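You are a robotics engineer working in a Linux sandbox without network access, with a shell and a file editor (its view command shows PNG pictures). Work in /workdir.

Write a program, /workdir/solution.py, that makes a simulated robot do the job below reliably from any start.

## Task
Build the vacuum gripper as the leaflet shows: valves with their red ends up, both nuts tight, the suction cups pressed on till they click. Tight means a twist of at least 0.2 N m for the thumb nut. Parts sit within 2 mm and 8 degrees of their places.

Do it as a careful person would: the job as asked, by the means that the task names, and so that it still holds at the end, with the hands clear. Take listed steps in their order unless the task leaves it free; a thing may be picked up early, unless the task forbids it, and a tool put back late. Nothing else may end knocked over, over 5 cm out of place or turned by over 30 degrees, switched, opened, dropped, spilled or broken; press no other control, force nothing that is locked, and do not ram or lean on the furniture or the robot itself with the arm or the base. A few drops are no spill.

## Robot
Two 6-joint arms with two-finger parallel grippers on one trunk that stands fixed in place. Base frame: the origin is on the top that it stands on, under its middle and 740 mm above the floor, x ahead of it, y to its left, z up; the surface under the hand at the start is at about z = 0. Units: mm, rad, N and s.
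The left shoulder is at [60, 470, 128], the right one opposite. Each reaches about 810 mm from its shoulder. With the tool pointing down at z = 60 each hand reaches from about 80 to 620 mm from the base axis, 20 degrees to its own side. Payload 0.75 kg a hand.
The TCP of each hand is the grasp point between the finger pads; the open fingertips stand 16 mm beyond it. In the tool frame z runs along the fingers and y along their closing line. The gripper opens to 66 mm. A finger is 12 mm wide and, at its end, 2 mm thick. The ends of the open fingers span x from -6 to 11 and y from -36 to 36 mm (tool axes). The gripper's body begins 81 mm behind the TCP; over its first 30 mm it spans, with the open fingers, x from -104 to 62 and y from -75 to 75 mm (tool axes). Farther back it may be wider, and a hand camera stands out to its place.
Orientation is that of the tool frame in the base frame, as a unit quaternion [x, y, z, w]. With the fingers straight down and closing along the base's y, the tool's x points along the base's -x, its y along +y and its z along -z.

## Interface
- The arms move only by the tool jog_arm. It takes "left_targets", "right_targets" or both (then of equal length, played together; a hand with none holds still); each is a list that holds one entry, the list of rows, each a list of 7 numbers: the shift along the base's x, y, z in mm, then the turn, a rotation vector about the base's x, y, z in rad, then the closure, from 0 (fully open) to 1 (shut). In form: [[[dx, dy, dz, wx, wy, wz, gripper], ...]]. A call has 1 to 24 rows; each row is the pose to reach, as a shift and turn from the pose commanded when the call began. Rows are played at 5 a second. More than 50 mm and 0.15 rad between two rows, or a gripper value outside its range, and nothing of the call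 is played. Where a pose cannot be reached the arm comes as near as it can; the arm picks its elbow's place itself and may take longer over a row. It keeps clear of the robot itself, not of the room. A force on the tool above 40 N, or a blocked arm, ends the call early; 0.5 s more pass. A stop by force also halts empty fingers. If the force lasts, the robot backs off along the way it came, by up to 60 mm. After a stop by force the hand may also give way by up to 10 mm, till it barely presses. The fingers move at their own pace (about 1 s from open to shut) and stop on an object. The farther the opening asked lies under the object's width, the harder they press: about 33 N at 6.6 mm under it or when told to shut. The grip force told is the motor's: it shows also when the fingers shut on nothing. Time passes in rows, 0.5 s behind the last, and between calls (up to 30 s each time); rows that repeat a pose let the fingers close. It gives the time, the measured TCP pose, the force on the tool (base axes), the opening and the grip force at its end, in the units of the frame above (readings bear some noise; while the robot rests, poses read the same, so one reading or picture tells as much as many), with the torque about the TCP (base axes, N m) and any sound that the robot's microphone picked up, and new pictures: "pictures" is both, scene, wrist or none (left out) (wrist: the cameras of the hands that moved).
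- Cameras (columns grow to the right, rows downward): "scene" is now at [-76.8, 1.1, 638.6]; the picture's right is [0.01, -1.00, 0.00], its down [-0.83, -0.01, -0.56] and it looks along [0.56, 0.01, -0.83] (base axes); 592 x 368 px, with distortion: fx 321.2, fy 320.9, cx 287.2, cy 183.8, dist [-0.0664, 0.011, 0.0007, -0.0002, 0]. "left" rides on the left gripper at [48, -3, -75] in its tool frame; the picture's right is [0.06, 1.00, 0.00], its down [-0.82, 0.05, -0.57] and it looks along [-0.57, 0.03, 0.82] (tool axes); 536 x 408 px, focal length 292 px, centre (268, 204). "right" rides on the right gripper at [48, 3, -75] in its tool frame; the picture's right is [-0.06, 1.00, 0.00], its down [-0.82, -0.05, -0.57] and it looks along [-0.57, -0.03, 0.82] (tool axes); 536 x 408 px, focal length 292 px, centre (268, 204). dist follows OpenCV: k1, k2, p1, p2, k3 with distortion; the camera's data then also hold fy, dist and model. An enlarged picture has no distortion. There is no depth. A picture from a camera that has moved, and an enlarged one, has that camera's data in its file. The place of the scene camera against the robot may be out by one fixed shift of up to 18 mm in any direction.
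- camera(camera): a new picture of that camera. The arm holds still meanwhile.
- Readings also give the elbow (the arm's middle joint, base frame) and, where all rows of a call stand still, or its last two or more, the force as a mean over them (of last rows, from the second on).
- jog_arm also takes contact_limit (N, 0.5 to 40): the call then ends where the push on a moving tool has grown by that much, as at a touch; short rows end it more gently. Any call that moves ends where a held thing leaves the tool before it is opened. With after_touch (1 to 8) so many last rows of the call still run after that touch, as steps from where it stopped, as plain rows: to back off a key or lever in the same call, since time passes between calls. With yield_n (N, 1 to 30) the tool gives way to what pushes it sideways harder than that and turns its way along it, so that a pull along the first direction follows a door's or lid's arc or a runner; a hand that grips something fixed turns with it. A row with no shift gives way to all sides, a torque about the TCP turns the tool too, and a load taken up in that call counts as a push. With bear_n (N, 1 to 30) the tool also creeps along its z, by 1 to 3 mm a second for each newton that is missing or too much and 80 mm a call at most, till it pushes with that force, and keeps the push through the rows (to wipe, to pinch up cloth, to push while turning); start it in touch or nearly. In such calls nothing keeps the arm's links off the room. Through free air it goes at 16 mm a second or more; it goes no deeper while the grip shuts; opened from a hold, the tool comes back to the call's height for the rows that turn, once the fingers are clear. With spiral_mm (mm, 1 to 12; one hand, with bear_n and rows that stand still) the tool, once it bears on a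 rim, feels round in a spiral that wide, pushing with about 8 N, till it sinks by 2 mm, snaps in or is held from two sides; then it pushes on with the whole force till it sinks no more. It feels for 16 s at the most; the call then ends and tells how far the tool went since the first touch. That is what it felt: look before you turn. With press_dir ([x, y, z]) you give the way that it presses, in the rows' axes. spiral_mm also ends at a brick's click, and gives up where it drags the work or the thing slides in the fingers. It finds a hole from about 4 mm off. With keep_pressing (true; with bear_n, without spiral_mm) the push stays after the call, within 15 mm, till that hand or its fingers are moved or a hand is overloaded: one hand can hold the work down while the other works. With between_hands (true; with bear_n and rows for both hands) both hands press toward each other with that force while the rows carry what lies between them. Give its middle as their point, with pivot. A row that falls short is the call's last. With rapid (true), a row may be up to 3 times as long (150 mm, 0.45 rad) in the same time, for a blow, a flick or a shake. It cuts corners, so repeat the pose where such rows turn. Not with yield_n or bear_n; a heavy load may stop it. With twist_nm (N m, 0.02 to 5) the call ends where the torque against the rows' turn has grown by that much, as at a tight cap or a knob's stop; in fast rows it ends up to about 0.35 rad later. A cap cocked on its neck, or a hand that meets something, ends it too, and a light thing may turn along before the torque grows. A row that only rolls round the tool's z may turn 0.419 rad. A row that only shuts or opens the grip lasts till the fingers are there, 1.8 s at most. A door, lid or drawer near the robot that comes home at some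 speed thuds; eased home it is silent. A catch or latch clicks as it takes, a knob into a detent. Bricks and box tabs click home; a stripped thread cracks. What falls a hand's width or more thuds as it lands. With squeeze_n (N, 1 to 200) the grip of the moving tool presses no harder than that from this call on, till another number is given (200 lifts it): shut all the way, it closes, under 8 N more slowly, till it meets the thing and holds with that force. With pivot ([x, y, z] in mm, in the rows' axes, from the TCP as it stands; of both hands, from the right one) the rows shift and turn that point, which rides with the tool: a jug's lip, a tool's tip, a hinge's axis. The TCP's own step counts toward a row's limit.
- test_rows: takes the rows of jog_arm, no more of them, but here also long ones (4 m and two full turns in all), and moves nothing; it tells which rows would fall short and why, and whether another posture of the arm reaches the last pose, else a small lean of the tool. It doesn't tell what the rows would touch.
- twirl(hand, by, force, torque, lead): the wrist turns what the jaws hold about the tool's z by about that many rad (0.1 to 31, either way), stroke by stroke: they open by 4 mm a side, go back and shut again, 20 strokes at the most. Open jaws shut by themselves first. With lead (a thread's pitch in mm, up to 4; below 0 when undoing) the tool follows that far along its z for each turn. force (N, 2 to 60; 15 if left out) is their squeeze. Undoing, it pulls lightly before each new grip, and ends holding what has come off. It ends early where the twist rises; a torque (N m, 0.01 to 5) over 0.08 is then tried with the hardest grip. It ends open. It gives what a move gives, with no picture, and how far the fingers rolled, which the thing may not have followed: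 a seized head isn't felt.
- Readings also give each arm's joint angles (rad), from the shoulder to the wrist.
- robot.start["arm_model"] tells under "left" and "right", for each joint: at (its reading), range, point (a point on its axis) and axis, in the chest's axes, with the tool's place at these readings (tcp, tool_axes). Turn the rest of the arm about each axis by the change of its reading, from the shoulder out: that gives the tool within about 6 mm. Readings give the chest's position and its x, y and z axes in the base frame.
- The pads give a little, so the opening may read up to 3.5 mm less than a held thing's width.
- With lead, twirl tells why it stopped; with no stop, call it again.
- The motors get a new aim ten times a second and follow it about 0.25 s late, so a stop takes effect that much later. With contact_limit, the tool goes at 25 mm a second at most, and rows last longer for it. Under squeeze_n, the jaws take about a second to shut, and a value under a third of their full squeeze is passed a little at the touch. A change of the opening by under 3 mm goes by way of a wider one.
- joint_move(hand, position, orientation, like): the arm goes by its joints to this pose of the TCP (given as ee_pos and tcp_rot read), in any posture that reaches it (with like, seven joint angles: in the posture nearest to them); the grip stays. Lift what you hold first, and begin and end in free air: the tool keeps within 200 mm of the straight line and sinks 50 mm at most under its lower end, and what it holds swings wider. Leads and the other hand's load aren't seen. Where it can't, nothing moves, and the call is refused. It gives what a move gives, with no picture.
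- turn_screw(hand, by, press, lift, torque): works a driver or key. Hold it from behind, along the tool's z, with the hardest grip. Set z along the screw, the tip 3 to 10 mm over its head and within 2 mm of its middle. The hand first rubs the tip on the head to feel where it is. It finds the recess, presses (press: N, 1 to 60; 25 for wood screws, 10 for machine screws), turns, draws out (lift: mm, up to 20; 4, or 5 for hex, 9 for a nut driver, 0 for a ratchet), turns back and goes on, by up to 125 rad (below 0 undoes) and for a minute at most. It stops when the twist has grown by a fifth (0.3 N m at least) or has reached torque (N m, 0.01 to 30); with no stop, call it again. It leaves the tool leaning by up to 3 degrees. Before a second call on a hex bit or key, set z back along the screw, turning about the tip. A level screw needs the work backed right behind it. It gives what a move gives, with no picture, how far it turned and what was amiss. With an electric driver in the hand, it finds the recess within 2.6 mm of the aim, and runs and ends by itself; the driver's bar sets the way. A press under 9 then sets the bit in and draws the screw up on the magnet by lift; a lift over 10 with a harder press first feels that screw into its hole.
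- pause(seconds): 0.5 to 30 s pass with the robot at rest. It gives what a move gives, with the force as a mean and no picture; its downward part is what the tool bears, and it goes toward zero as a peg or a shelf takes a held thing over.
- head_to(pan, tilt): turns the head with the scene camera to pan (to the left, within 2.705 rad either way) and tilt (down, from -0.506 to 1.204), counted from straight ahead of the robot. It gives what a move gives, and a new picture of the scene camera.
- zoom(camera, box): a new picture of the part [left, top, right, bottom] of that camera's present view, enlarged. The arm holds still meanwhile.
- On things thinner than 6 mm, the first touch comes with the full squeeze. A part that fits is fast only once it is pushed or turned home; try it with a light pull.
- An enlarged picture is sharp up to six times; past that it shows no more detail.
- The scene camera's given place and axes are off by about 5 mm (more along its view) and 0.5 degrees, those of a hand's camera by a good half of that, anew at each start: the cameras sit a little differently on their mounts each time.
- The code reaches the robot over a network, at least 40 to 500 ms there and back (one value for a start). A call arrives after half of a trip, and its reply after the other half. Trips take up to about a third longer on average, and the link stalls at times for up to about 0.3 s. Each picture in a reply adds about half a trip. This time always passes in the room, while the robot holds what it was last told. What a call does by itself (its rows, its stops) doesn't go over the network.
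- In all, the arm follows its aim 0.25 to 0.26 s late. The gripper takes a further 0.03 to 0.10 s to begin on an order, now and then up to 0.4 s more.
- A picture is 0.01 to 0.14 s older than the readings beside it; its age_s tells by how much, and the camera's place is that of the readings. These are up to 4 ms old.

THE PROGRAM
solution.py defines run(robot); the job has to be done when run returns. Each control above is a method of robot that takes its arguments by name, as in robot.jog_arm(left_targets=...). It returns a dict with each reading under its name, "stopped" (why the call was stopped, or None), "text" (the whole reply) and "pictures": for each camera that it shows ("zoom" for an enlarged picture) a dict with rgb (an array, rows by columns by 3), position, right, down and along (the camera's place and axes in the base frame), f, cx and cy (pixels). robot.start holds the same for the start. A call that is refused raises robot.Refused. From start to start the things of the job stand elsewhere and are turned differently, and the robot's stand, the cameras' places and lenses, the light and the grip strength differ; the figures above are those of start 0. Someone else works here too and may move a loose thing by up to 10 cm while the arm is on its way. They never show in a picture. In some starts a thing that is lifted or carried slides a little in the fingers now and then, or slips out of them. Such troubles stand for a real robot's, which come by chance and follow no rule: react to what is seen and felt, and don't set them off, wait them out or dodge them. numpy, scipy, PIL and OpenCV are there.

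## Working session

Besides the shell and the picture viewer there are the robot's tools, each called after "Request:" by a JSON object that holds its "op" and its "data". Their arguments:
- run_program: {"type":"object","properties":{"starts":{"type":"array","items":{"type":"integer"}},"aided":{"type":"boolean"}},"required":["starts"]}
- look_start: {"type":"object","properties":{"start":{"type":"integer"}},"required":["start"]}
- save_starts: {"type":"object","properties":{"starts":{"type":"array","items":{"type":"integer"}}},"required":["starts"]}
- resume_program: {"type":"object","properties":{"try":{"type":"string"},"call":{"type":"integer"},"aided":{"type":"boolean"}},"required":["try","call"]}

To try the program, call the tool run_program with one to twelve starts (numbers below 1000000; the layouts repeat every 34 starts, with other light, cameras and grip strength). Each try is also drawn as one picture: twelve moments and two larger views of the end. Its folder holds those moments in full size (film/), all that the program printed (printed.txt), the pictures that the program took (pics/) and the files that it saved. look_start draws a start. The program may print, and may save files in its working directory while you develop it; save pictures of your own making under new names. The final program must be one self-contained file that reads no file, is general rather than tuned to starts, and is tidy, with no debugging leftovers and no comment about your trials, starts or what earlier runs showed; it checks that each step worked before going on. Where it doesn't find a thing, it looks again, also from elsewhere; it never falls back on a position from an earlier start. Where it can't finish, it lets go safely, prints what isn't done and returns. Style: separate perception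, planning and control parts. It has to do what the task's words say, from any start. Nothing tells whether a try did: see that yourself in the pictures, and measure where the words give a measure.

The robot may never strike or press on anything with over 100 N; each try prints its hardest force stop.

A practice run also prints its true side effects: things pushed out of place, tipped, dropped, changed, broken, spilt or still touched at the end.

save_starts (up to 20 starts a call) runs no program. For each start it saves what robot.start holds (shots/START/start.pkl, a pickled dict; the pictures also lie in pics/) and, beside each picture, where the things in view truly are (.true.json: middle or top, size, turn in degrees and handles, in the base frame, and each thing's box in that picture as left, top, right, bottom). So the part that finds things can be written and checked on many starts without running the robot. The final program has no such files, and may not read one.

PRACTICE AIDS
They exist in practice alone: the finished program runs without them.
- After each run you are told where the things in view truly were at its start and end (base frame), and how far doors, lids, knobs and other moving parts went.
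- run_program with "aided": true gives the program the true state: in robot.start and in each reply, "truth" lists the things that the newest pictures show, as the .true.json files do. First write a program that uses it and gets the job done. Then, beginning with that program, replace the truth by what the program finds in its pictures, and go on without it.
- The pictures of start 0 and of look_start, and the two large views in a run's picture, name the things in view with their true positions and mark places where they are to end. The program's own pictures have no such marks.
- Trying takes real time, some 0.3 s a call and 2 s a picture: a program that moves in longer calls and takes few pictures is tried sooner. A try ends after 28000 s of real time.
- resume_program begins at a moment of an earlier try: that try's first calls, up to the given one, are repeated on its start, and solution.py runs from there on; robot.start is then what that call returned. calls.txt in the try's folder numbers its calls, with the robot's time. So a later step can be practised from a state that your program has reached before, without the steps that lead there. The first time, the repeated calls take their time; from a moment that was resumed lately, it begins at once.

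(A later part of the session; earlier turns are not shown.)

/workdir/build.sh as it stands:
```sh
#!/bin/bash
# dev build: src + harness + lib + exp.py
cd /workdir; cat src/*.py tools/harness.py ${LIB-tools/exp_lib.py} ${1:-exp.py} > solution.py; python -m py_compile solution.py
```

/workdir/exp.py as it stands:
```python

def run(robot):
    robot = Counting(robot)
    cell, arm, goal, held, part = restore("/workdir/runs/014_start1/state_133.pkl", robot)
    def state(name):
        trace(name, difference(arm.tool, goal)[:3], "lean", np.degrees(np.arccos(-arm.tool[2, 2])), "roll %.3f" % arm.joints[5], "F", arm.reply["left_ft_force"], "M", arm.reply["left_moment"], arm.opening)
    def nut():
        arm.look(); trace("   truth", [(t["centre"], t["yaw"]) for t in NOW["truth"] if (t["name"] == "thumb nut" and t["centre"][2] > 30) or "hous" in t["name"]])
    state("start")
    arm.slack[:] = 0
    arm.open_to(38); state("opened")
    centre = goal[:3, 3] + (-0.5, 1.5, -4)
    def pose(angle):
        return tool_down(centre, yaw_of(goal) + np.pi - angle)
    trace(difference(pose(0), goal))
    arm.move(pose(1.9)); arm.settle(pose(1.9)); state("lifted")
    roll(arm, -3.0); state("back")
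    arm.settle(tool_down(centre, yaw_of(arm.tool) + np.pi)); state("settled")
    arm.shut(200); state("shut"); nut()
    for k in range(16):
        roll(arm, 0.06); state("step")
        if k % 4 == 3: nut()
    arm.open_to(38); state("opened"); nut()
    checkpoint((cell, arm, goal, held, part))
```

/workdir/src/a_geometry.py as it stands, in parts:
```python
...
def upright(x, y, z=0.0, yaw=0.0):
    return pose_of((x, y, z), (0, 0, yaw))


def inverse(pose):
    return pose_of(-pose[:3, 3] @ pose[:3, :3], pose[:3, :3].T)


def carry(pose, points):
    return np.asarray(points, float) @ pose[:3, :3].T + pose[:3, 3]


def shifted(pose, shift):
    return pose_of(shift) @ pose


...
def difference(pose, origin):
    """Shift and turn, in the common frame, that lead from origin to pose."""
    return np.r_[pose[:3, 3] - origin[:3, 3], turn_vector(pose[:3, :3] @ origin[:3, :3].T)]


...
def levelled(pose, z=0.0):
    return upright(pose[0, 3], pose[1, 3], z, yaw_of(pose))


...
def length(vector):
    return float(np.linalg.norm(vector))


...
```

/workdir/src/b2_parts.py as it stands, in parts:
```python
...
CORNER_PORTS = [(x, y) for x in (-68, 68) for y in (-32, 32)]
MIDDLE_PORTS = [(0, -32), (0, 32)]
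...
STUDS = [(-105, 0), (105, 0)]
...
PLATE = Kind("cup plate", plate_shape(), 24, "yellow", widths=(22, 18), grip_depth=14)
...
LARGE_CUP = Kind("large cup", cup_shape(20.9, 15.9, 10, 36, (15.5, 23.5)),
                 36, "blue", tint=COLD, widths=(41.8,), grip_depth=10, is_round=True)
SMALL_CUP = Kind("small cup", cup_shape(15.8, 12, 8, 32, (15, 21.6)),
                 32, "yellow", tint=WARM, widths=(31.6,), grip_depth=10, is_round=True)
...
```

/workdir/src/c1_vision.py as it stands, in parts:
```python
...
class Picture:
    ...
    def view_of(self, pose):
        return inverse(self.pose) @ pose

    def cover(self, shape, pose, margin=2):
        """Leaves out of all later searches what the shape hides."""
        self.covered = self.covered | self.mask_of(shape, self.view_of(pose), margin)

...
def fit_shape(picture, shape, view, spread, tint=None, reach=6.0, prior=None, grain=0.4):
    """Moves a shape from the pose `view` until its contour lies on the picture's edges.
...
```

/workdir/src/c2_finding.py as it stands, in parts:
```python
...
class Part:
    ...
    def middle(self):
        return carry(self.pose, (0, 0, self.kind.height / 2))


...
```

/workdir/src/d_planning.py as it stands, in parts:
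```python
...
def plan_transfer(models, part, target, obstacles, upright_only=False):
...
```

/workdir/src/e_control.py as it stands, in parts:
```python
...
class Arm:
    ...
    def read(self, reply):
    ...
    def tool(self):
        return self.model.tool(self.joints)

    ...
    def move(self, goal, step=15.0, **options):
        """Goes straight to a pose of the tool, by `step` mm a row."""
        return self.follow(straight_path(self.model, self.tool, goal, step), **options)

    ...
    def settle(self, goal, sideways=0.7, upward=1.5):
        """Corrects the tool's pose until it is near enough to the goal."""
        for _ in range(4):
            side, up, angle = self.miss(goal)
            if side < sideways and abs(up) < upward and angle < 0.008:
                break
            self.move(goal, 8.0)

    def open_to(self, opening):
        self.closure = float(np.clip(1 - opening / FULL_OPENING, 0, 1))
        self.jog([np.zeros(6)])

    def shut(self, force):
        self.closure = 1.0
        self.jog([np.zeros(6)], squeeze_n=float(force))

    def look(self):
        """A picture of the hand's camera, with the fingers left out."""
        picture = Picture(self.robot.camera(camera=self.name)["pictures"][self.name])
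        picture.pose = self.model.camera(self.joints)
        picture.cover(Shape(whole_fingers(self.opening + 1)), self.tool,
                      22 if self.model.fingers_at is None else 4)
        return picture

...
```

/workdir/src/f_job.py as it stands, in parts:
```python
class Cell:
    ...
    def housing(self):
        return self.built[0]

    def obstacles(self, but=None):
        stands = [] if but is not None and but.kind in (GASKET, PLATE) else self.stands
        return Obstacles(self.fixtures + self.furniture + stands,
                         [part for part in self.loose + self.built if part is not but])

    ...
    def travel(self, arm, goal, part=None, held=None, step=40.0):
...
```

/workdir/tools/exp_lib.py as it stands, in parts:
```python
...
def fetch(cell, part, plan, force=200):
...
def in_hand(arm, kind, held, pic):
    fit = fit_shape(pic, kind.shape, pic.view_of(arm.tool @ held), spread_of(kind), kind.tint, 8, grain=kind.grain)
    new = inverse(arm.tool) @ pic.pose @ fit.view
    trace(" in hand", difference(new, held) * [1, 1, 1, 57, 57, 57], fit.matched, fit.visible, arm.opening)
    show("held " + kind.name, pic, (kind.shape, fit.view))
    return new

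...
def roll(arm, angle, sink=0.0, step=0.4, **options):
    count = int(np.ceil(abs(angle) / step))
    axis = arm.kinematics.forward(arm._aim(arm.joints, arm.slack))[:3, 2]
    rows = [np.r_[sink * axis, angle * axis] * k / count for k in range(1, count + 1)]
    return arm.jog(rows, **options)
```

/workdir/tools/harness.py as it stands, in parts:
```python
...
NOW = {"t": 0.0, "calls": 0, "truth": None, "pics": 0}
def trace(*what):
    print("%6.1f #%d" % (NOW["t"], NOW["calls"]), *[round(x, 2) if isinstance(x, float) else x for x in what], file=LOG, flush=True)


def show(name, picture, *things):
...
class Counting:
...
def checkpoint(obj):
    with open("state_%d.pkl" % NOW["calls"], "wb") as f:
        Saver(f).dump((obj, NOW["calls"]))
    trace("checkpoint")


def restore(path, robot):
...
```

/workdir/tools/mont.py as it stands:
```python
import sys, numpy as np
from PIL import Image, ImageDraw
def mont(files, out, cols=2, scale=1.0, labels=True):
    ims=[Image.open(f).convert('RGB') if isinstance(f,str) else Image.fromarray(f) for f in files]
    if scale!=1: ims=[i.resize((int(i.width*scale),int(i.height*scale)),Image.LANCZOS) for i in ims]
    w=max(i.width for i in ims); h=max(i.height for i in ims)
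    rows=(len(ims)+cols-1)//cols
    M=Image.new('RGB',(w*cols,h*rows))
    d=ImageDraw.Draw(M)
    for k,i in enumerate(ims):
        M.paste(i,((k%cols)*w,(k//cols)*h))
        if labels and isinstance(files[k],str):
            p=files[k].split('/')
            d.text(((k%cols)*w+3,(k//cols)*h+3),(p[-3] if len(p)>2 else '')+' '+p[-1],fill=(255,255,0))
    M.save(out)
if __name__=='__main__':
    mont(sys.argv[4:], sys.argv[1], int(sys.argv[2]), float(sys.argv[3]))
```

Request:
{"op": "resume_program", "data": {"try": "014_start1", "call": 133, "aided": true}}

```text
start 1: the program ran to its end; ended at 240 s after 30 calls; force stops 0; side effects: none; picture: runs/015_start1/film.png
truly, at the start (base frame, mm): gripper housing middle [290.0, -40.0, 24.0], turned -90.0 degrees; check valve middle [139.0, 215.0, 11.0], turned -73.0 degrees; check valve middle [493.0, 141.0, 11.0], turned 61.0 degrees; check valve middle [457.0, 253.0, 11.0], turned -97.0 degrees; check valve middle [441.0, 121.0, 11.0], turned -138.0 degrees; check valve middle [513.0, -124.0, 11.0], turned 161.0 degrees; check valve middle [406.0, 90.0, 11.0], turned 14.0 degrees; filter cartridge middle [430.0, 321.0, 11.0], turned -108.0 degrees; ejector cartridge middle [412.0, 212.0, 11.0], turned 55.0 degrees; fiber gasket middle [291.0, 255.0, 16.0], turned -94.0 degrees; cup plate middle [344.0, -346.0, 26.0], turned -96.0 degrees; thumb nut middle [456.0, -36.0, 10.0], turned -131.0 degrees; thumb nut middle [130.0, -45.0, 10.0], turned -171.0 degrees; large suction cup middle [400.0, 33.0, 18.0], turned 171.0 degrees; large suction cup middle [140.0, -262.0, 18.0], turned 141.0 degrees; large suction cup middle [429.0, -164.0, 18.0], turned 86.0 degrees
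truly, at the end (base frame, mm): gripper housing middle [288.0, -38.0, 24.0], turned -89.0 degrees; check valve middle [139.0, 215.0, 11.0], turned -73.0 degrees; check valve middle [457.0, 253.0, 11.0], turned -97.0 degrees; check valve middle [513.0, -124.0, 11.0], turned 161.0 degrees; filter cartridge middle [430.0, 321.0, 11.0], turned -108.0 degrees; ejector cartridge middle [412.0, 212.0, 11.0], turned 55.0 degrees; fiber gasket middle [279.0, -38.0, 32.0], turned -89.0 degrees; cup plate middle [278.0, -39.0, 45.0], turned -90.0 degrees; thumb nut middle [456.0, -36.0, 10.0], turned -131.0 degrees; thumb nut middle [277.0, 67.0, 49.0], turned -60.0 degrees; large suction cup middle [400.0, 33.0, 18.0], turned 171.0 degrees; large suction cup middle [140.0, -262.0, 18.0], turned 141.0 degrees; large suction cup middle [429.0, -164.0, 18.0], turned 86.0 degrees; large suction cup middle [531.0, -322.0, 18.0], turned -92.0 degrees; small suction cup middle [485.0, -392.0, 16.0], turned -116.0 degrees; small suction cup middle [598.0, -294.0, 16.0], turned -21.0 degrees
```

```bash
cd /workdir && cut -c1-230 runs/015_start1/log.txt
```

```text
   0.0 #133 start [  1.3    1.25 -12.27] lean 11.6 roll 1.878 F [-1.4, 1.9, -2.8] M [-0.4, -0.03, 0.0] 26.8
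 216.4 #134 opened [  1.13   2.98 -11.51] lean 12.06 roll 1.862 F [-0.5, 1.9, 2.7] M [0.05, 0.03, 0.0] 37.4
 216.4 #134 [-0.5  1.5 -4.  -0.  -0.  -0. ]
 220.3 #138 lifted [-0.28  1.73 -3.5 ] lean 0.15 roll 1.848 F [-1.9, 4.1, -0.2] M [-0.1, 0.01, 0.03] 37.8
 222.8 #139 back [-0.01  1.58 -4.3 ] lean 0.35 roll -1.143 F [-0.2, 0.8, 1.3] M [0.06, -0.01, -0.02] 37.8
 222.8 #139 settled [-0.01  1.58 -4.3 ] lean 0.35 roll -1.143 F [-0.2, 0.8, 1.3] M [0.06, -0.01, -0.02] 37.8
 223.8 #140 shut [ 0.47  2.04 -4.23] lean 0.42 roll -1.150 F [-0.9, 3.7, 1.8] M [0.09, 0.05, -0.01] 26.2
 223.8 #141    truth [([288.0, -38.0, 24.0], -89.0), ([277.0, 67.0, 49.0], -5.0)]
 224.9 #142 step [ 0.47  1.98 -4.22] lean 0.41 roll -1.098 F [-2.2, 3.8, 0.4] M [-0.3, -0.08, 0.0] 26.2
 225.8 #143 step [ 0.48  1.91 -4.07] lean 0.46 roll -1.040 F [-1.1, 2.1, -0.8] M [-0.14, 0.04, -0.01] 26.2
 226.6 #144 step [ 0.57  1.62 -4.1 ] lean 0.38 roll -0.977 F [-0.5, 2.3, -0.7] M [-0.18, 0.02, 0.01] 26.2
 227.5 #145 step [ 0.55  1.48 -4.35] lean 0.37 roll -0.918 F [-0.4, 1.1, 0.9] M [-0.21, 0.03, 0.03] 26.2
 227.5 #146    truth [([288.0, -38.0, 24.0], -89.0), ([277.0, 67.0, 49.0], -19.0)]
 228.5 #147 step [ 0.41  1.42 -4.41] lean 0.37 roll -0.857 F [0.1, 1.9, 0.1] M [-0.25, 0.07, 0.06] 26.2
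 229.4 #148 step [ 0.51  1.12 -4.31] lean 0.35 roll -0.796 F [-1.1, 1.5, 0.1] M [-0.05, -0.02, 0.05] 26.2
 230.2 #149 step [ 0.45  1.05 -4.3 ] lean 0.34 roll -0.735 F [-1.4, 2.2, 0.8] M [-0.08, 0.01, 0.04] 26.2
 231.1 #150 step [ 0.35  0.95 -4.3 ] lean 0.3 roll -0.675 F [-1.0, 2.9, -0.1] M [-0.17, 0.06, 0.05] 26.2
 231.1 #151    truth [([288.0, -38.0, 24.0], -89.0), ([277.0, 67.0, 49.0], -33.0)]
 232.2 #152 step [ 0.23  0.73 -4.06] lean 0.26 roll -0.613 F [0.2, 0.2, 0.5] M [-0.05, 0.04, 0.02] 26.2
 233.1 #153 step [ 0.22  0.69 -4.12] lean 0.26 roll -0.555 F [-0.5, -0.8, -0.1] M [0.08, -0.05, 0.05] 26.2
 234.0 #154 step [ 0.16  0.62 -4.11] lean 0.25 roll -0.494 F [0.2, -0.6, 0.2] M [0.17, -0.09, 0.0] 26.2
 234.8 #155 step [ 0.09  0.56 -4.11] lean 0.24 roll -0.438 F [-0.6, -0.2, 0.7] M [0.15, -0.11, 0.03] 26.2
 234.8 #156    truth [([288.0, -38.0, 24.0], -89.0), ([277.0, 67.0, 49.0], -46.0)]
 235.9 #157 step [ 0.03  0.49 -4.1 ] lean 0.24 roll -0.375 F [-1.0, 1.3, 0.3] M [0.13, -0.16, 0.04] 26.2
 236.8 #158 step [ 0.13  0.31 -4.17] lean 0.23 roll -0.311 F [-0.2, 1.3, 0.2] M [0.14, -0.18, 0.05] 26.2
 237.6 #159 step [ 0.08  0.22 -4.29] lean 0.24 roll -0.253 F [-2.1, 1.4, -0.3] M [0.11, -0.24, 0.02] 26.2
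 238.5 #160 step [-0.1   0.09 -4.28] lean 0.23 roll -0.192 F [-2.3, 1.6, 0.1] M [0.1, -0.26, 0.06] 26.0
 238.5 #161    truth [([288.0, -38.0, 24.0], -89.0), ([277.0, 67.0, 49.0], -60.0)]
 239.8 #162 opened [-0.11  0.1  -4.35] lean 0.24 roll -0.185 F [0.2, 0.9, 0.7] M [0.04, -0.02, 0.01] 38.1
 239.8 #163    truth [([288.0, -38.0, 24.0], -89.0), ([277.0, 67.0, 49.0], -60.0)]
 239.8 #163 checkpoint
```

```bash
cd /workdir && python - <<'EOF'
s=open('exp.py').read()
a=s.index('    state("start")')
s=s[:a].replace("014_start1/state_133","015_start1/state_163")+'''    arm.shut(200); state("shut")
    high = 0
    for k in range(40):
        roll(arm, 0.12 if high == 0 else 0.05); state("step")
        m = arm.reply["left_moment"][2]
        if m > 0.1: high += 1
        if high and high % 3 == 0: nut()
        if m > 0.55 or high > 16 or arm.joints[5] > 2.8: break
    nut()
    arm.open_to(38); state("opened"); nut()
    checkpoint((cell, arm, goal, held, part))
'''
s=s.replace('trace(name, difference(arm.tool, goal)[:3], "lean", np.degrees(np.arccos(-arm.tool[2, 2])), "roll','trace(name, difference(arm.tool, goal)[:3].round(1), "roll')
open('exp.py','w').write(s)
EOF
./build.sh
```

```text
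(no output)
```

Request:
{"op": "resume_program", "data": {"try": "015_start1", "call": 163, "aided": true}}

```text
start 1: the program ran to its end; ended at 266 s after 35 calls; force stops 0; side effects: none; picture: runs/016_start1/film.png
truly, at the start (base frame, mm): gripper housing middle [290.0, -40.0, 24.0], turned -90.0 degrees; check valve middle [139.0, 215.0, 11.0], turned -73.0 degrees; check valve middle [493.0, 141.0, 11.0], turned 61.0 degrees; check valve middle [457.0, 253.0, 11.0], turned -97.0 degrees; check valve middle [441.0, 121.0, 11.0], turned -138.0 degrees; check valve middle [513.0, -124.0, 11.0], turned 161.0 degrees; check valve middle [406.0, 90.0, 11.0], turned 14.0 degrees; filter cartridge middle [430.0, 321.0, 11.0], turned -108.0 degrees; ejector cartridge middle [412.0, 212.0, 11.0], turned 55.0 degrees; fiber gasket middle [291.0, 255.0, 16.0], turned -94.0 degrees; cup plate middle [344.0, -346.0, 26.0], turned -96.0 degrees; thumb nut middle [456.0, -36.0, 10.0], turned -131.0 degrees; thumb nut middle [130.0, -45.0, 10.0], turned -171.0 degrees; large suction cup middle [400.0, 33.0, 18.0], turned 171.0 degrees; large suction cup middle [140.0, -262.0, 18.0], turned 141.0 degrees; large suction cup middle [429.0, -164.0, 18.0], turned 86.0 degrees
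truly, at the end (base frame, mm): gripper housing middle [289.0, -38.0, 24.0], turned -89.0 degrees; check valve middle [139.0, 215.0, 11.0], turned -73.0 degrees; check valve middle [457.0, 253.0, 11.0], turned -97.0 degrees; check valve middle [513.0, -124.0, 11.0], turned 161.0 degrees; filter cartridge middle [430.0, 321.0, 11.0], turned -108.0 degrees; ejector cartridge middle [412.0, 212.0, 11.0], turned 55.0 degrees; fiber gasket middle [279.0, -39.0, 32.0], turned -90.0 degrees; cup plate middle [278.0, -39.0, 45.0], turned -90.0 degrees; thumb nut middle [456.0, -36.0, 10.0], turned -131.0 degrees; thumb nut middle [278.0, 67.0, 49.0], turned -156.0 degrees; large suction cup middle [140.0, -262.0, 18.0], turned 141.0 degrees; large suction cup middle [429.0, -164.0, 18.0], turned 86.0 degrees; large suction cup middle [531.0, -322.0, 18.0], turned -92.0 degrees; small suction cup middle [485.0, -392.0, 16.0], turned -116.0 degrees; small suction cup middle [598.0, -294.0, 16.0], turned -21.0 degrees; gasket rest middle [291.0, 255.0, 7.0], turned -94.0 degrees
```

```bash
cd /workdir && cut -c8-200 runs/016_start1/log.txt
```

```text
#164 shut [-0.1  0.3 -4.4] roll -0.185 F [-1.6, 1.8, 1.3] M [-0.01, -0.01, 0.01] 26.2
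#165 step [-0.2  0.1 -4.4] roll -0.072 F [-1.1, 1.9, 0.0] M [0.06, -0.22, 0.0] 26.2
#166 step [-0.4  0.  -4.4] roll 0.045 F [-1.4, 1.9, -0.3] M [-0.04, -0.29, 0.04] 26.2
#167 step [-0.7 -0.2 -4.4] roll 0.168 F [-1.6, 1.6, 1.0] M [-0.01, -0.36, 0.05] 26.2
#168 step [-1.1 -0.1 -4.4] roll 0.290 F [-1.7, 2.3, -0.2] M [-0.08, -0.42, 0.0] 26.2
#169 step [-1.3 -0.1 -4.3] roll 0.408 F [-2.2, 2.2, 0.2] M [-0.1, -0.34, 0.05] 26.2
#170 step [-1.8 -0.2 -4.3] roll 0.527 F [-2.7, 1.5, 0.3] M [-0.14, -0.33, 0.03] 26.2
#171 step [-2.  -0.3 -4.4] roll 0.649 F [-2.6, 2.7, 0.5] M [-0.19, -0.34, 0.01] 26.2
#172 step [-2.2 -0.2 -4.5] roll 0.761 F [-1.4, 3.0, 1.1] M [-0.22, -0.35, 0.05] 26.2
#173 step [-2.3 -0.4 -4.4] roll 0.880 F [-2.9, 2.2, 0.3] M [-0.22, -0.31, 0.09] 26.2
#174 step [-2.4 -0.1 -4.7] roll 0.995 F [-3.1, 1.7, 3.3] M [-0.18, -0.3, 0.12] 26.2
#175 step [-2.5 -0.1 -4.7] roll 1.047 F [-4.3, 4.0, 0.2] M [-0.3, -0.32, 0.18] 26.2
#176 step [-2.7  0.  -4.6] roll 1.098 F [-3.8, 3.3, -0.1] M [-0.27, -0.27, 0.19] 26.2
#177    truth [([288.0, -38.0, 24.0], -89.0), ([277.0, 67.0, 49.0], -134.0)]
#178 step [-2.8  0.1 -4.7] roll 1.145 F [-4.3, 3.7, 0.8] M [-0.27, -0.28, 0.2] 26.2
#179 step [-2.9  0.3 -4.6] roll 1.185 F [-0.5, 0.2, 8.2] M [0.46, 0.28, 0.22] 26.0
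#180 step [-2.9  0.3 -4.6] roll 1.230 F [-2.2, 0.8, 5.5] M [0.35, 0.22, 0.27] 26.0
#181    truth [([288.0, -38.0, 24.0], -89.0), ([277.0, 67.0, 49.0], -142.0)]
#182 step [-3.   0.2 -4.6] roll 1.281 F [-3.4, 3.1, 6.2] M [0.27, 0.07, 0.3] 26.0
#183 step [-3.   0.3 -4.6] roll 1.323 F [-2.8, 3.6, 6.0] M [0.3, 0.06, 0.31] 26.0
#184 step [-3.1  0.3 -4.6] roll 1.370 F [-2.5, 3.3, 6.2] M [0.19, 0.04, 0.36] 26.0
#185    truth [([288.0, -38.0, 24.0], -89.0), ([277.0, 67.0, 49.0], -150.0)]
#186 step [-3.2  0.3 -4.6] roll 1.414 F [-3.6, 3.7, 5.7] M [0.14, 0.02, 0.45] 26.0
#187 step [-2.9  0.5 -4.6] roll 1.456 F [-3.7, 4.2, 5.8] M [0.18, -0.04, 0.46] 26.0
#188 step [-3.3  0.4 -4.3] roll 1.515 F [-3.2, 4.2, 5.8] M [0.07, -0.05, 0.45] 26.0
#189    truth [([288.0, -38.0, 24.0], -89.0), ([277.0, 67.0, 49.0], -155.0)]
#190 step [-3.7  0.  -4.1] roll 1.569 F [-3.2, 4.4, 5.7] M [-0.04, -0.09, 0.41] 26.2
#191 step [-4.3 -0.2 -4.1] roll 1.620 F [-4.7, 2.4, 2.3] M [-0.13, -0.09, 0.46] 26.2
#192 step [-4.8 -0.2 -4.1] roll 1.676 F [-3.7, 3.9, 6.9] M [-0.15, -0.15, 0.38] 26.2
#193    truth [([289.0, -38.0, 24.0], -89.0), ([278.0, 67.0, 49.0], -156.0)]
#194 step [-4.3  0.3 -3.9] roll 1.733 F [-4.2, 4.1, 6.8] M [-0.01, -0.09, 0.33] 25.7
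#195 step [-3.9  0.5 -3.9] roll 1.789 F [-3.4, 4.2, 4.0] M [0.01, -0.06, 0.24] 25.7
#196    truth [([289.0, -38.0, 24.0], -89.0), ([278.0, 67.0, 49.0], -156.0)]
#197 opened [-1.7  1.2 -3.7] roll 1.819 F [-2.0, 2.8, 0.7] M [0.07, 0.09, 0.0] 37.6
#198    truth [([289.0, -38.0, 24.0], -89.0), ([278.0, 67.0, 49.0], -156.0)]
#198 checkpoint
```

```bash
cd /workdir
cat > exp.py <<'EOF'

def run(robot):
    robot = Counting(robot)
    cell, arm, goal, held, part = restore("/workdir/runs/016_start1/state_198.pkl", robot)
    D = [1, 1, 1, 57, 57, 57]
    cell.loose.remove(part); part.pose = cell.housing.pose @ upright(*STUDS[0], 39); cell.built.append(part)
    plate = cell.built[-2]
    arm.move(shifted(arm.tool, (0, 0, 40)))
    for kind, port in ((LARGE_CUP, CORNER_PORTS[0]), (SMALL_CUP, MIDDLE_PORTS[0])):
        target = cell.housing.pose @ upright(*port, 42)
        plans = [(plan_transfer(cell.models, p, target, cell.obstacles(p)), p) for p in cell.loose if p.kind is kind]
        plan, part = min(plans, key=lambda e: e[0].cost)
        arm, held = fetch(cell, part, plan)
        target = plan.target
        cell.travel(arm, shifted(target @ inverse(held), (0, 0, 28)), part, held)
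        pic = arm.look()
        held = in_hand(arm, kind, held, pic)
        pic.cover(kind.shape, arm.tool @ held, 4)
        fit = fit_shape(pic, PLATE.shape, pic.view_of(plate.pose), np.array([3, 3, 2, .005, .005, .02]), None, 10)
        show("plate", pic, (PLATE.shape, fit.view))
        P = pic.pose @ fit.view
        trace(" plate", difference(P, plate.pose) * D, fit.matched, fit.visible)
        target = shifted(target, carry(P @ inverse(plate.pose), target[:3, 3]) - target[:3, 3])
        goal = target @ inverse(held)
        arm.move(shifted(goal, (0, 0, 13)), 8); arm.settle(shifted(goal, (0, 0, 13)))
        checkpoint((cell, arm, goal, held, part))
        def cup(): arm.look(); trace("   truth", [(t["centre"], t["tilt"]) for t in NOW["truth"] if "cup" in t["name"] and t["centre"][2] > 30])
        for dz in (9, 6, 3, 0, -3, -6, -9, -12):
            arm.move(shifted(goal, (0, 0, dz)), 3); trace(" in", dz, difference(arm.tool, goal)[:3], arm.reply[arm.name + "_ft_force"], arm.opening)
            if dz % 6 == 0: cup()
            if "click" in arm.reply["text"]: trace(arm.reply["text"][-300:], list(arm.reply.keys())); break
        in_hand(arm, kind, held, arm.look())
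        arm.open_to(plan.hold.width + 10)
        part.pose = target; cell.loose.remove(part); cell.built.append(part)
        arm.move(shifted(arm.tool, (0, 0, 30))); cup()
        checkpoint((cell, arm, goal, held, part))
EOF
./build.sh
```

```text
(no output)
```

Request:
{"op": "resume_program", "data": {"try": "016_start1", "call": 198, "aided": true}}

```text
start 1: the program crashed; ended at 282 s after 5 calls; force stops 0; side effects: none; picture: runs/017_start1/film.png
truly, at the start (base frame, mm): gripper housing middle [290.0, -40.0, 24.0], turned -90.0 degrees; check valve middle [139.0, 215.0, 11.0], turned -73.0 degrees; check valve middle [493.0, 141.0, 11.0], turned 61.0 degrees; check valve middle [457.0, 253.0, 11.0], turned -97.0 degrees; check valve middle [441.0, 121.0, 11.0], turned -138.0 degrees; check valve middle [513.0, -124.0, 11.0], turned 161.0 degrees; check valve middle [406.0, 90.0, 11.0], turned 14.0 degrees; filter cartridge middle [430.0, 321.0, 11.0], turned -108.0 degrees; ejector cartridge middle [412.0, 212.0, 11.0], turned 55.0 degrees; fiber gasket middle [291.0, 255.0, 16.0], turned -94.0 degrees; cup plate middle [344.0, -346.0, 26.0], turned -96.0 degrees; thumb nut middle [456.0, -36.0, 10.0], turned -131.0 degrees; thumb nut middle [130.0, -45.0, 10.0], turned -171.0 degrees; large suction cup middle [400.0, 33.0, 18.0], turned 171.0 degrees; large suction cup middle [140.0, -262.0, 18.0], turned 141.0 degrees; large suction cup middle [429.0, -164.0, 18.0], turned 86.0 degrees
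truly, at the end (base frame, mm): gripper housing middle [289.0, -38.0, 24.0], turned -89.0 degrees; check valve middle [139.0, 215.0, 11.0], turned -73.0 degrees; check valve middle [493.0, 141.0, 11.0], turned 61.0 degrees; check valve middle [457.0, 253.0, 11.0], turned -97.0 degrees; check valve middle [441.0, 121.0, 11.0], turned -138.0 degrees; check valve middle [513.0, -124.0, 11.0], turned 161.0 degrees; check valve middle [406.0, 90.0, 11.0], turned 14.0 degrees; filter cartridge middle [430.0, 321.0, 11.0], turned -108.0 degrees; ejector cartridge middle [412.0, 212.0, 11.0], turned 55.0 degrees; fiber gasket middle [279.0, -39.0, 32.0], turned -90.0 degrees; cup plate middle [278.0, -39.0, 45.0], turned -90.0 degrees; thumb nut middle [456.0, -36.0, 10.0], turned -131.0 degrees; thumb nut middle [278.0, 67.0, 49.0], turned -156.0 degrees; large suction cup middle [400.0, 33.0, 18.0], turned 171.0 degrees; large suction cup middle [140.0, -262.0, 18.0], turned 141.0 degrees; large suction cup middle [357.0, -190.0, 16.0], turned 103.0 degrees
Traceback (most recent call last):
  File "solution.py", line 1476, in run
    arm, held = fetch(cell, part, plan)
                ~~~~~^^^^^^^^^^^^^^^^^^
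  File "solution.py", line 1423, in fetch
    seen = min(find_small(pic, kind), key=lambda p: length(p.middle - part.middle))
ValueError: min() iterable argument is empty
```

```bash
cd /workdir && cut -c8-900 runs/017_start1/log.txt; python tools/mont.py v/a.png 3 0.9 runs/017_start1/o_*.jpg
```

```text
#199 large cup plan 0.44 right 0.0 41.8 [ 433.77 -166.48   -8.13]Traceback (most recent call last):
  File "/workdir/tools/mont.py", line 17, in <module>
    mont(sys.argv[4:], sys.argv[1], int(sys.argv[2]), float(sys.argv[3]))
    ~~~~^^^^^^^^^^^^^^^^^^^^^^^^^^^^^^^^^^^^^^^^^^^^^^^^^^^^^^^^^^^^^^^^^
  File "/workdir/tools/mont.py", line 4, in mont
    ims=[Image.open(f).convert('RGB') if isinstance(f,str) else Image.fromarray(f) for f in files]
         ~~~~~~~~~~^^^
    fp = builtins.open(filename, "rb")
FileNotFoundError: [Errno 2] No such file or directory: 'runs/017_start1/o_*.jpg'
```

View /workdir/v/a.png

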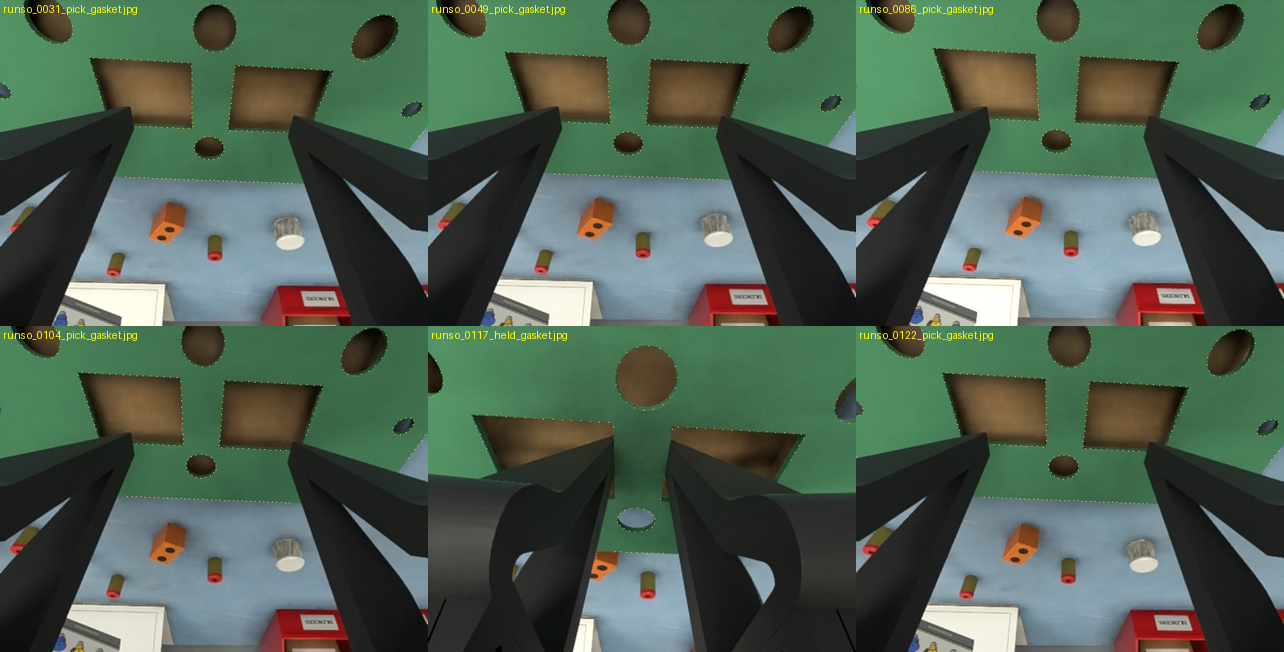

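```bash
cd /workdir && ls runs/017_start1/pics runs/017_start1/film | tr '\n' ' '; python tools/mont.py v/a.png 2 1.0 runs/017_start1/pics/*right.png $(ls runs/017_start1/film/* | tail -2)
```

```text
runs/017_start1/film: 00_240s.png 01_240s.png 02_253s.png 03_253s.png 04_253s.png 05_266s.png 06_266s.png 07_282s.png 08_282s.png 09_282s.png 10_282s.png 11_282s.png  runs/017_start1/pics: 238_left.json 238_left.png 244_right.json 244_right.png 
```

View /workdir/v/a.png

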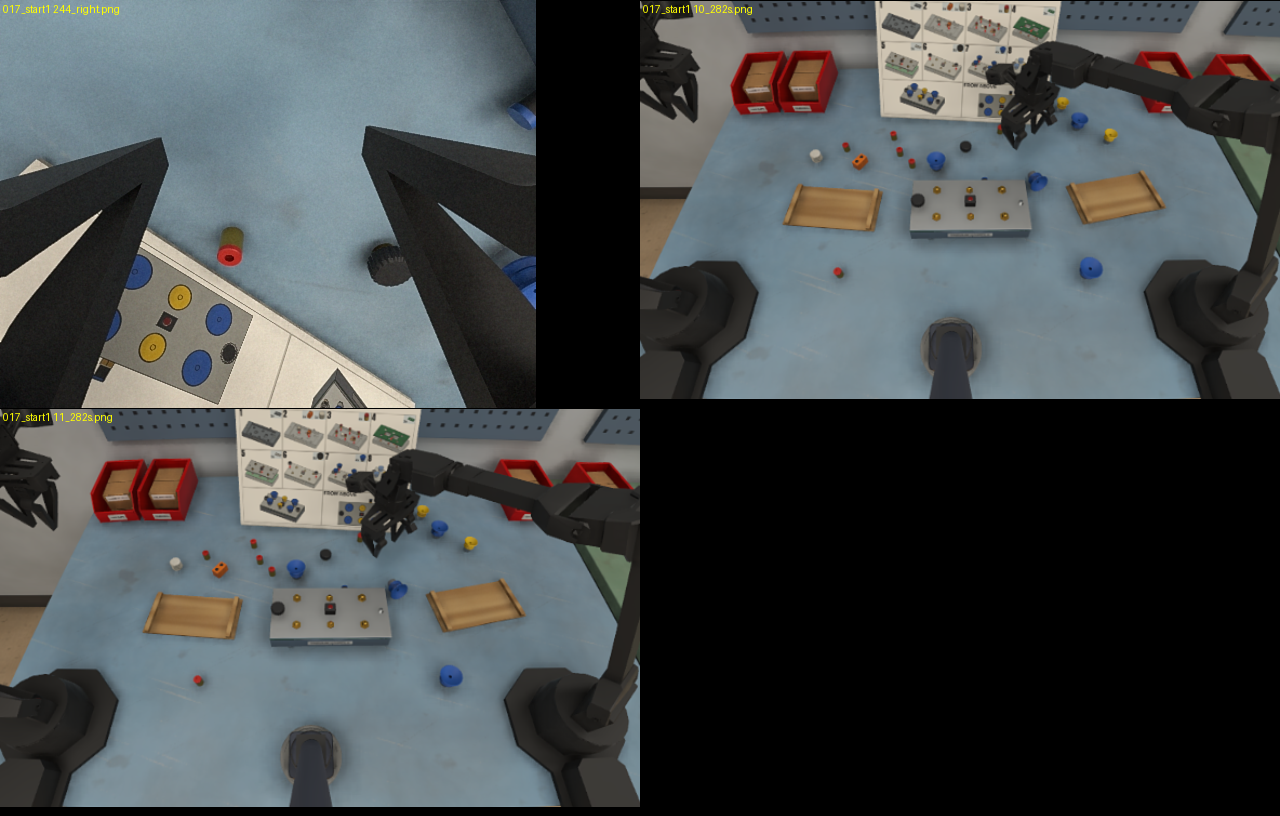

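```bash
cd /workdir && python - <<'EOF'
s=open('exp.py').read()
s=s.replace("    plate = cell.built[-2]\n","    plate = cell.built[-2]\n    cell.loose = [p for p in cell.loose if length(p.middle[:2] - (430, -165)) > 20]\n    for p in cell.loose: p.pose = levelled(p.pose)\n")
open('exp.py','w').write(s)
EOF
./build.sh
```

```text
(no output)
```

Request:
{"op": "resume_program", "data": {"try": "016_start1", "call": 198, "aided": true}}

```text
start 1: the program crashed; ended at 282 s after 5 calls; force stops 0; side effects: none; picture: runs/018_start1/film.png
truly, at the start (base frame, mm): gripper housing middle [290.0, -40.0, 24.0], turned -90.0 degrees; check valve middle [139.0, 215.0, 11.0], turned -73.0 degrees; check valve middle [493.0, 141.0, 11.0], turned 61.0 degrees; check valve middle [457.0, 253.0, 11.0], turned -97.0 degrees; check valve middle [441.0, 121.0, 11.0], turned -138.0 degrees; check valve middle [513.0, -124.0, 11.0], turned 161.0 degrees; check valve middle [406.0, 90.0, 11.0], turned 14.0 degrees; filter cartridge middle [430.0, 321.0, 11.0], turned -108.0 degrees; ejector cartridge middle [412.0, 212.0, 11.0], turned 55.0 degrees; fiber gasket middle [291.0, 255.0, 16.0], turned -94.0 degrees; cup plate middle [344.0, -346.0, 26.0], turned -96.0 degrees; thumb nut middle [456.0, -36.0, 10.0], turned -131.0 degrees; thumb nut middle [130.0, -45.0, 10.0], turned -171.0 degrees; large suction cup middle [400.0, 33.0, 18.0], turned 171.0 degrees; large suction cup middle [140.0, -262.0, 18.0], turned 141.0 degrees; large suction cup middle [429.0, -164.0, 18.0], turned 86.0 degrees
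truly, at the end (base frame, mm): gripper housing middle [289.0, -38.0, 24.0], turned -89.0 degrees; check valve middle [139.0, 215.0, 11.0], turned -73.0 degrees; check valve middle [493.0, 141.0, 11.0], turned 61.0 degrees; check valve middle [457.0, 253.0, 11.0], turned -97.0 degrees; check valve middle [441.0, 121.0, 11.0], turned -138.0 degrees; check valve middle [513.0, -124.0, 11.0], turned 161.0 degrees; check valve middle [406.0, 90.0, 11.0], turned 14.0 degrees; filter cartridge middle [430.0, 321.0, 11.0], turned -108.0 degrees; ejector cartridge middle [412.0, 212.0, 11.0], turned 55.0 degrees; fiber gasket middle [279.0, -39.0, 32.0], turned -90.0 degrees; cup plate middle [278.0, -39.0, 45.0], turned -90.0 degrees; thumb nut middle [456.0, -36.0, 10.0], turned -131.0 degrees; thumb nut middle [278.0, 67.0, 49.0], turned -156.0 degrees; large suction cup middle [400.0, 33.0, 18.0], turned 171.0 degrees; large suction cup middle [72.0, -231.0, 18.0], turned 139.0 degrees; large suction cup middle [429.0, -164.0, 18.0], turned 86.0 degrees
Traceback (most recent call last):
  File "solution.py", line 1478, in run
    arm, held = fetch(cell, part, plan)
                ~~~~~^^^^^^^^^^^^^^^^^^
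  File "solution.py", line 1423, in fetch
    seen = min(find_small(pic, kind), key=lambda p: length(p.middle - part.middle))
ValueError: min() iterable argument is empty
```

```bash
cd /workdir && cut -c8-900 runs/018_start1/log.txt; python tools/mont.py v/a.png 3 0.9 runs/018_start1/o_*.jpg
```

```text
#199 large cup plan 0.45 right 0.0 41.8 [ 139.85 -264.88    0.  ]Traceback (most recent call last):
  File "/workdir/tools/mont.py", line 17, in <module>
    mont(sys.argv[4:], sys.argv[1], int(sys.argv[2]), float(sys.argv[3]))
    ~~~~^^^^^^^^^^^^^^^^^^^^^^^^^^^^^^^^^^^^^^^^^^^^^^^^^^^^^^^^^^^^^^^^^
  File "/workdir/tools/mont.py", line 4, in mont
    ims=[Image.open(f).convert('RGB') if isinstance(f,str) else Image.fromarray(f) for f in files]
         ~~~~~~~~~~^^^
    fp = builtins.open(filename, "rb")
FileNotFoundError: [Errno 2] No such file or directory: 'runs/018_start1/o_*.jpg'
```

```bash
cd /workdir && python - <<'EOF'
s=open('exp.py').read()
s=s.replace("        arm, held = fetch(cell, part, plan)\n","""        try:
            arm, held = fetch(cell, part, plan)
        except ValueError:
            part.pose = upright(72, -231)
            plan = plan_transfer(cell.models, part, target, cell.obstacles(part))
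            arm, held = fetch(cell, part, plan)
""")
open('exp.py','w').write(s)
EOF
./build.sh
```

```text
(no output)
```

Request:
{"op": "resume_program", "data": {"try": "016_start1", "call": 198, "aided": true}}

```text
start 1: the program ran to its end; ended at 338 s after 53 calls; force stops 1, the hardest at 40 N; side effects: none; picture: runs/019_start1/film.png
truly, at the start (base frame, mm): gripper housing middle [290.0, -40.0, 24.0], turned -90.0 degrees; check valve middle [139.0, 215.0, 11.0], turned -73.0 degrees; check valve middle [493.0, 141.0, 11.0], turned 61.0 degrees; check valve middle [457.0, 253.0, 11.0], turned -97.0 degrees; check valve middle [441.0, 121.0, 11.0], turned -138.0 degrees; check valve middle [513.0, -124.0, 11.0], turned 161.0 degrees; check valve middle [406.0, 90.0, 11.0], turned 14.0 degrees; filter cartridge middle [430.0, 321.0, 11.0], turned -108.0 degrees; ejector cartridge middle [412.0, 212.0, 11.0], turned 55.0 degrees; fiber gasket middle [291.0, 255.0, 16.0], turned -94.0 degrees; cup plate middle [344.0, -346.0, 26.0], turned -96.0 degrees; thumb nut middle [456.0, -36.0, 10.0], turned -131.0 degrees; thumb nut middle [130.0, -45.0, 10.0], turned -171.0 degrees; large suction cup middle [400.0, 33.0, 18.0], turned 171.0 degrees; large suction cup middle [140.0, -262.0, 18.0], turned 141.0 degrees; large suction cup middle [429.0, -164.0, 18.0], turned 86.0 degrees
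truly, at the end (base frame, mm): gripper housing middle [289.0, -38.0, 24.0], turned -90.0 degrees; check valve middle [139.0, 215.0, 11.0], turned -73.0 degrees; check valve middle [493.0, 141.0, 11.0], turned 61.0 degrees; check valve middle [457.0, 253.0, 11.0], turned -97.0 degrees; check valve middle [441.0, 121.0, 11.0], turned -138.0 degrees; check valve middle [513.0, -124.0, 11.0], turned 161.0 degrees; check valve middle [406.0, 90.0, 11.0], turned 14.0 degrees; filter cartridge middle [430.0, 321.0, 11.0], turned -108.0 degrees; ejector cartridge middle [412.0, 212.0, 11.0], turned 55.0 degrees; fiber gasket middle [280.0, -38.0, 32.0], turned -90.0 degrees; cup plate middle [279.0, -39.0, 45.0], turned -90.0 degrees; thumb nut middle [456.0, -36.0, 10.0], turned -131.0 degrees; thumb nut middle [278.0, 67.0, 49.0], turned -156.0 degrees; large suction cup middle [400.0, 33.0, 18.0], turned 171.0 degrees; large suction cup middle [247.0, 29.0, 60.0], turned 123.0 degrees; large suction cup middle [531.0, -322.0, 18.0], turned -92.0 degrees
```

```bash
cd /workdir && cut -c8-900 runs/019_start1/log.txt; python tools/mont.py v/a.png 3 0.9 runs/019_start1/o_*.jpg
```

```text
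#199 large cup plan 0.45 right 0.0 41.8 [ 139.85 -264.88    0.  ]
#203 large cup plan 0.44 right 0.0 41.8 [  72. -231.    0.]
#205  fit [  70.2  -230.57    0.26] 0.01 131 131
#208  shut 39.4 32.9 [ 0.89 -1.67  0.01]
#210  in hand [-0.35 -2.9  -2.04  3.82 -0.23  0.01] 76 84 39.4
#210  plate [-1.46  0.68 -0.59 -0.02  0.04  0.14] 66 66
#211 checkpoint
#212  in 9 [-0.58 -0.02  7.48] [3.5, 8.2, 0.0] 39.4
#213  in 6 [-0.03 -0.09  4.94] [2.3, 6.2, 0.6] 39.4
#214    truth [([278.0, -39.0, 45.0], 0), ([246.0, 29.0, 64.0], 1)]
#215  in 3 [-0.19 -0.19  1.96] [0.5, 0.8, 1.8] 39.4
#216    [jog_arm] None heard: snap
#216  in 0 [-0.49  0.08  0.67] [-2.4, -5.8, 0.7] 39.4
#217    truth [([278.0, -39.0, 45.0], 0), ([246.0, 29.0, 60.0], 1)]
#218  in -3 [-0.43  0.22  0.77] [-0.1, -0.2, 13.0] 39.2
#219  in -6 [-0.42  0.23  0.61] [-2.6, -5.7, 14.2] 39.4
#220    truth [([279.0, -39.0, 45.0], 0), ([246.0, 29.0, 60.0], 1)]
#221  in -9 [-0.12  0.15  0.55] [-4.6, -10.5, 24.0] 39.2
#222  in -12 [ 0.74  1.69 -7.96] [-3.3, -8.4, 28.9] 36.5
#223    truth [([279.0, -39.0, 45.0], 0), ([247.0, 29.0, 60.0], 0)]
#224  in hand [-0.11 -0.08 -1.12 -0.18  0.12  0.01] 23 79 36.5
#225    [jog_arm] stopped in row 1 (right hand): the force on the tool passed its limit at 40 N (the readings are from after the stop); the commanded pose is now the measured one stops so far: 1, the hardest at 40 N | stopped in row 1 (right hand): the force on the tool passed its limit at 40 N (the readings are from after the stop); the commanded pose is now the measured one
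#226    [jog_arm] None stops so far: 1, the hardest at 40 N
#227    truth [([279.0, -39.0, 45.0], 0), ([247.0, 29.0, 60.0], 0)]
#227 checkpoint
#227 small cup plan 1.03 right 0.0 31.6 [ 489.81 -397.25    0.  ]
#228    [jog_arm] None stops so far: 1, the hardest at 40 N
#229  fit [ 483.18 -390.48    1.78] 0.01 99 99
#230    [jog_arm] None stops so far: 1, the hardest at 40 N
#231    [jog_arm] None stops so far: 1, the hardest at 40 N
#232    [jog_arm] None stops so far: 1, the hardest at 40 N
#232  shut 29.9 33.1 [ 0.95 -1.1   0.  ]
#233    [jog_arm] None stops so far: 1, the hardest at 40 N
#234  in hand [-0.67 -0.05 -0.39 -0.01 -0.64 -0.  ] 66 66 29.9
#234  plate [-1.07  0.9  -0.05 -0.02  0.03  0.02] 132 141
#235    [jog_arm] None stops so far: 1, the hardest at 40 N
#235 checkpoint
#236    [jog_arm] None stops so far: 1, the hardest at 40 N
#236  in 9 [ 0.74 -1.1   8.72] [-0.8, -0.8, 0.6] 29.9
#237    [jog_arm] None stops so far: 1, the hardest at 40 N
#237  in 6 [0.09 0.27 6.31] [1.3, 0.9, 1.1] 29.9
#238    truth [([279.0, -39.0, 45.0], 0), ([247.0, 29.0, 60.0], 0)]
#239    [jog_arm] None stops so far: 1, the hardest at 40 N
#239  in 3 [-0.27  0.35  3.39] [0.3, 0.3, 1.5] 29.9
#240    [jog_arm] None stops so far: 1, the hardest at 40 N
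#240  in 0 [-0.36  0.27  1.15] [0.7, 0.7, 3.5] 29.9
#241    truth [([279.0, -39.0, 45.0], 0), ([247.0, 29.0, 60.0], 0)]
#242    [jog_arm] None heard: snap | stops so far: 1, the hardest at 40 N
#242  in -3 [-0.19 -0.19  0.25] [-1.1, -2.4, 13.7] 29.9
#243    [jog_arm] None stops so far: 1, the hardest at 40 N
#243  in -6 [ 0.01 -0.16  0.17] [-3.0, -6.0, 19.6] 29.9
#244    truth [([279.0, -39.0, 45.0], 0), ([247.0, 29.0, 60.0], 0)]
#245    [jog_arm] None stops so far: 1, the hardest at 40 N
#245  in -9 [ 0.24 -0.1  -0.18] [-6.0, -13.4, 24.5] 29.9
#246    [jog_arm] None stops so far: 1, the hardest at 40 N
#246  in -12 [  2.35   1.78 -12.03] [-4.2, -10.2, 27.9] 25.5
#247    truth [([279.0, -39.0, 45.0], 0), ([247.0, 29.0, 60.0], 0)]
#248  in hand [-0.62 -0.59 -0.97  0.06 -0.43  0.  ] 26 56 25.5
#249    [jog_arm] None stops so far: 1, the hardest at 40 N
#250    [jog_arm] None stops so far: 1, the hardest at 40 N
#251    truth [([279.0, -39.0, 45.0], 0), ([247.0, 29.0, 60.0], 0)]
#251 checkpoint
```

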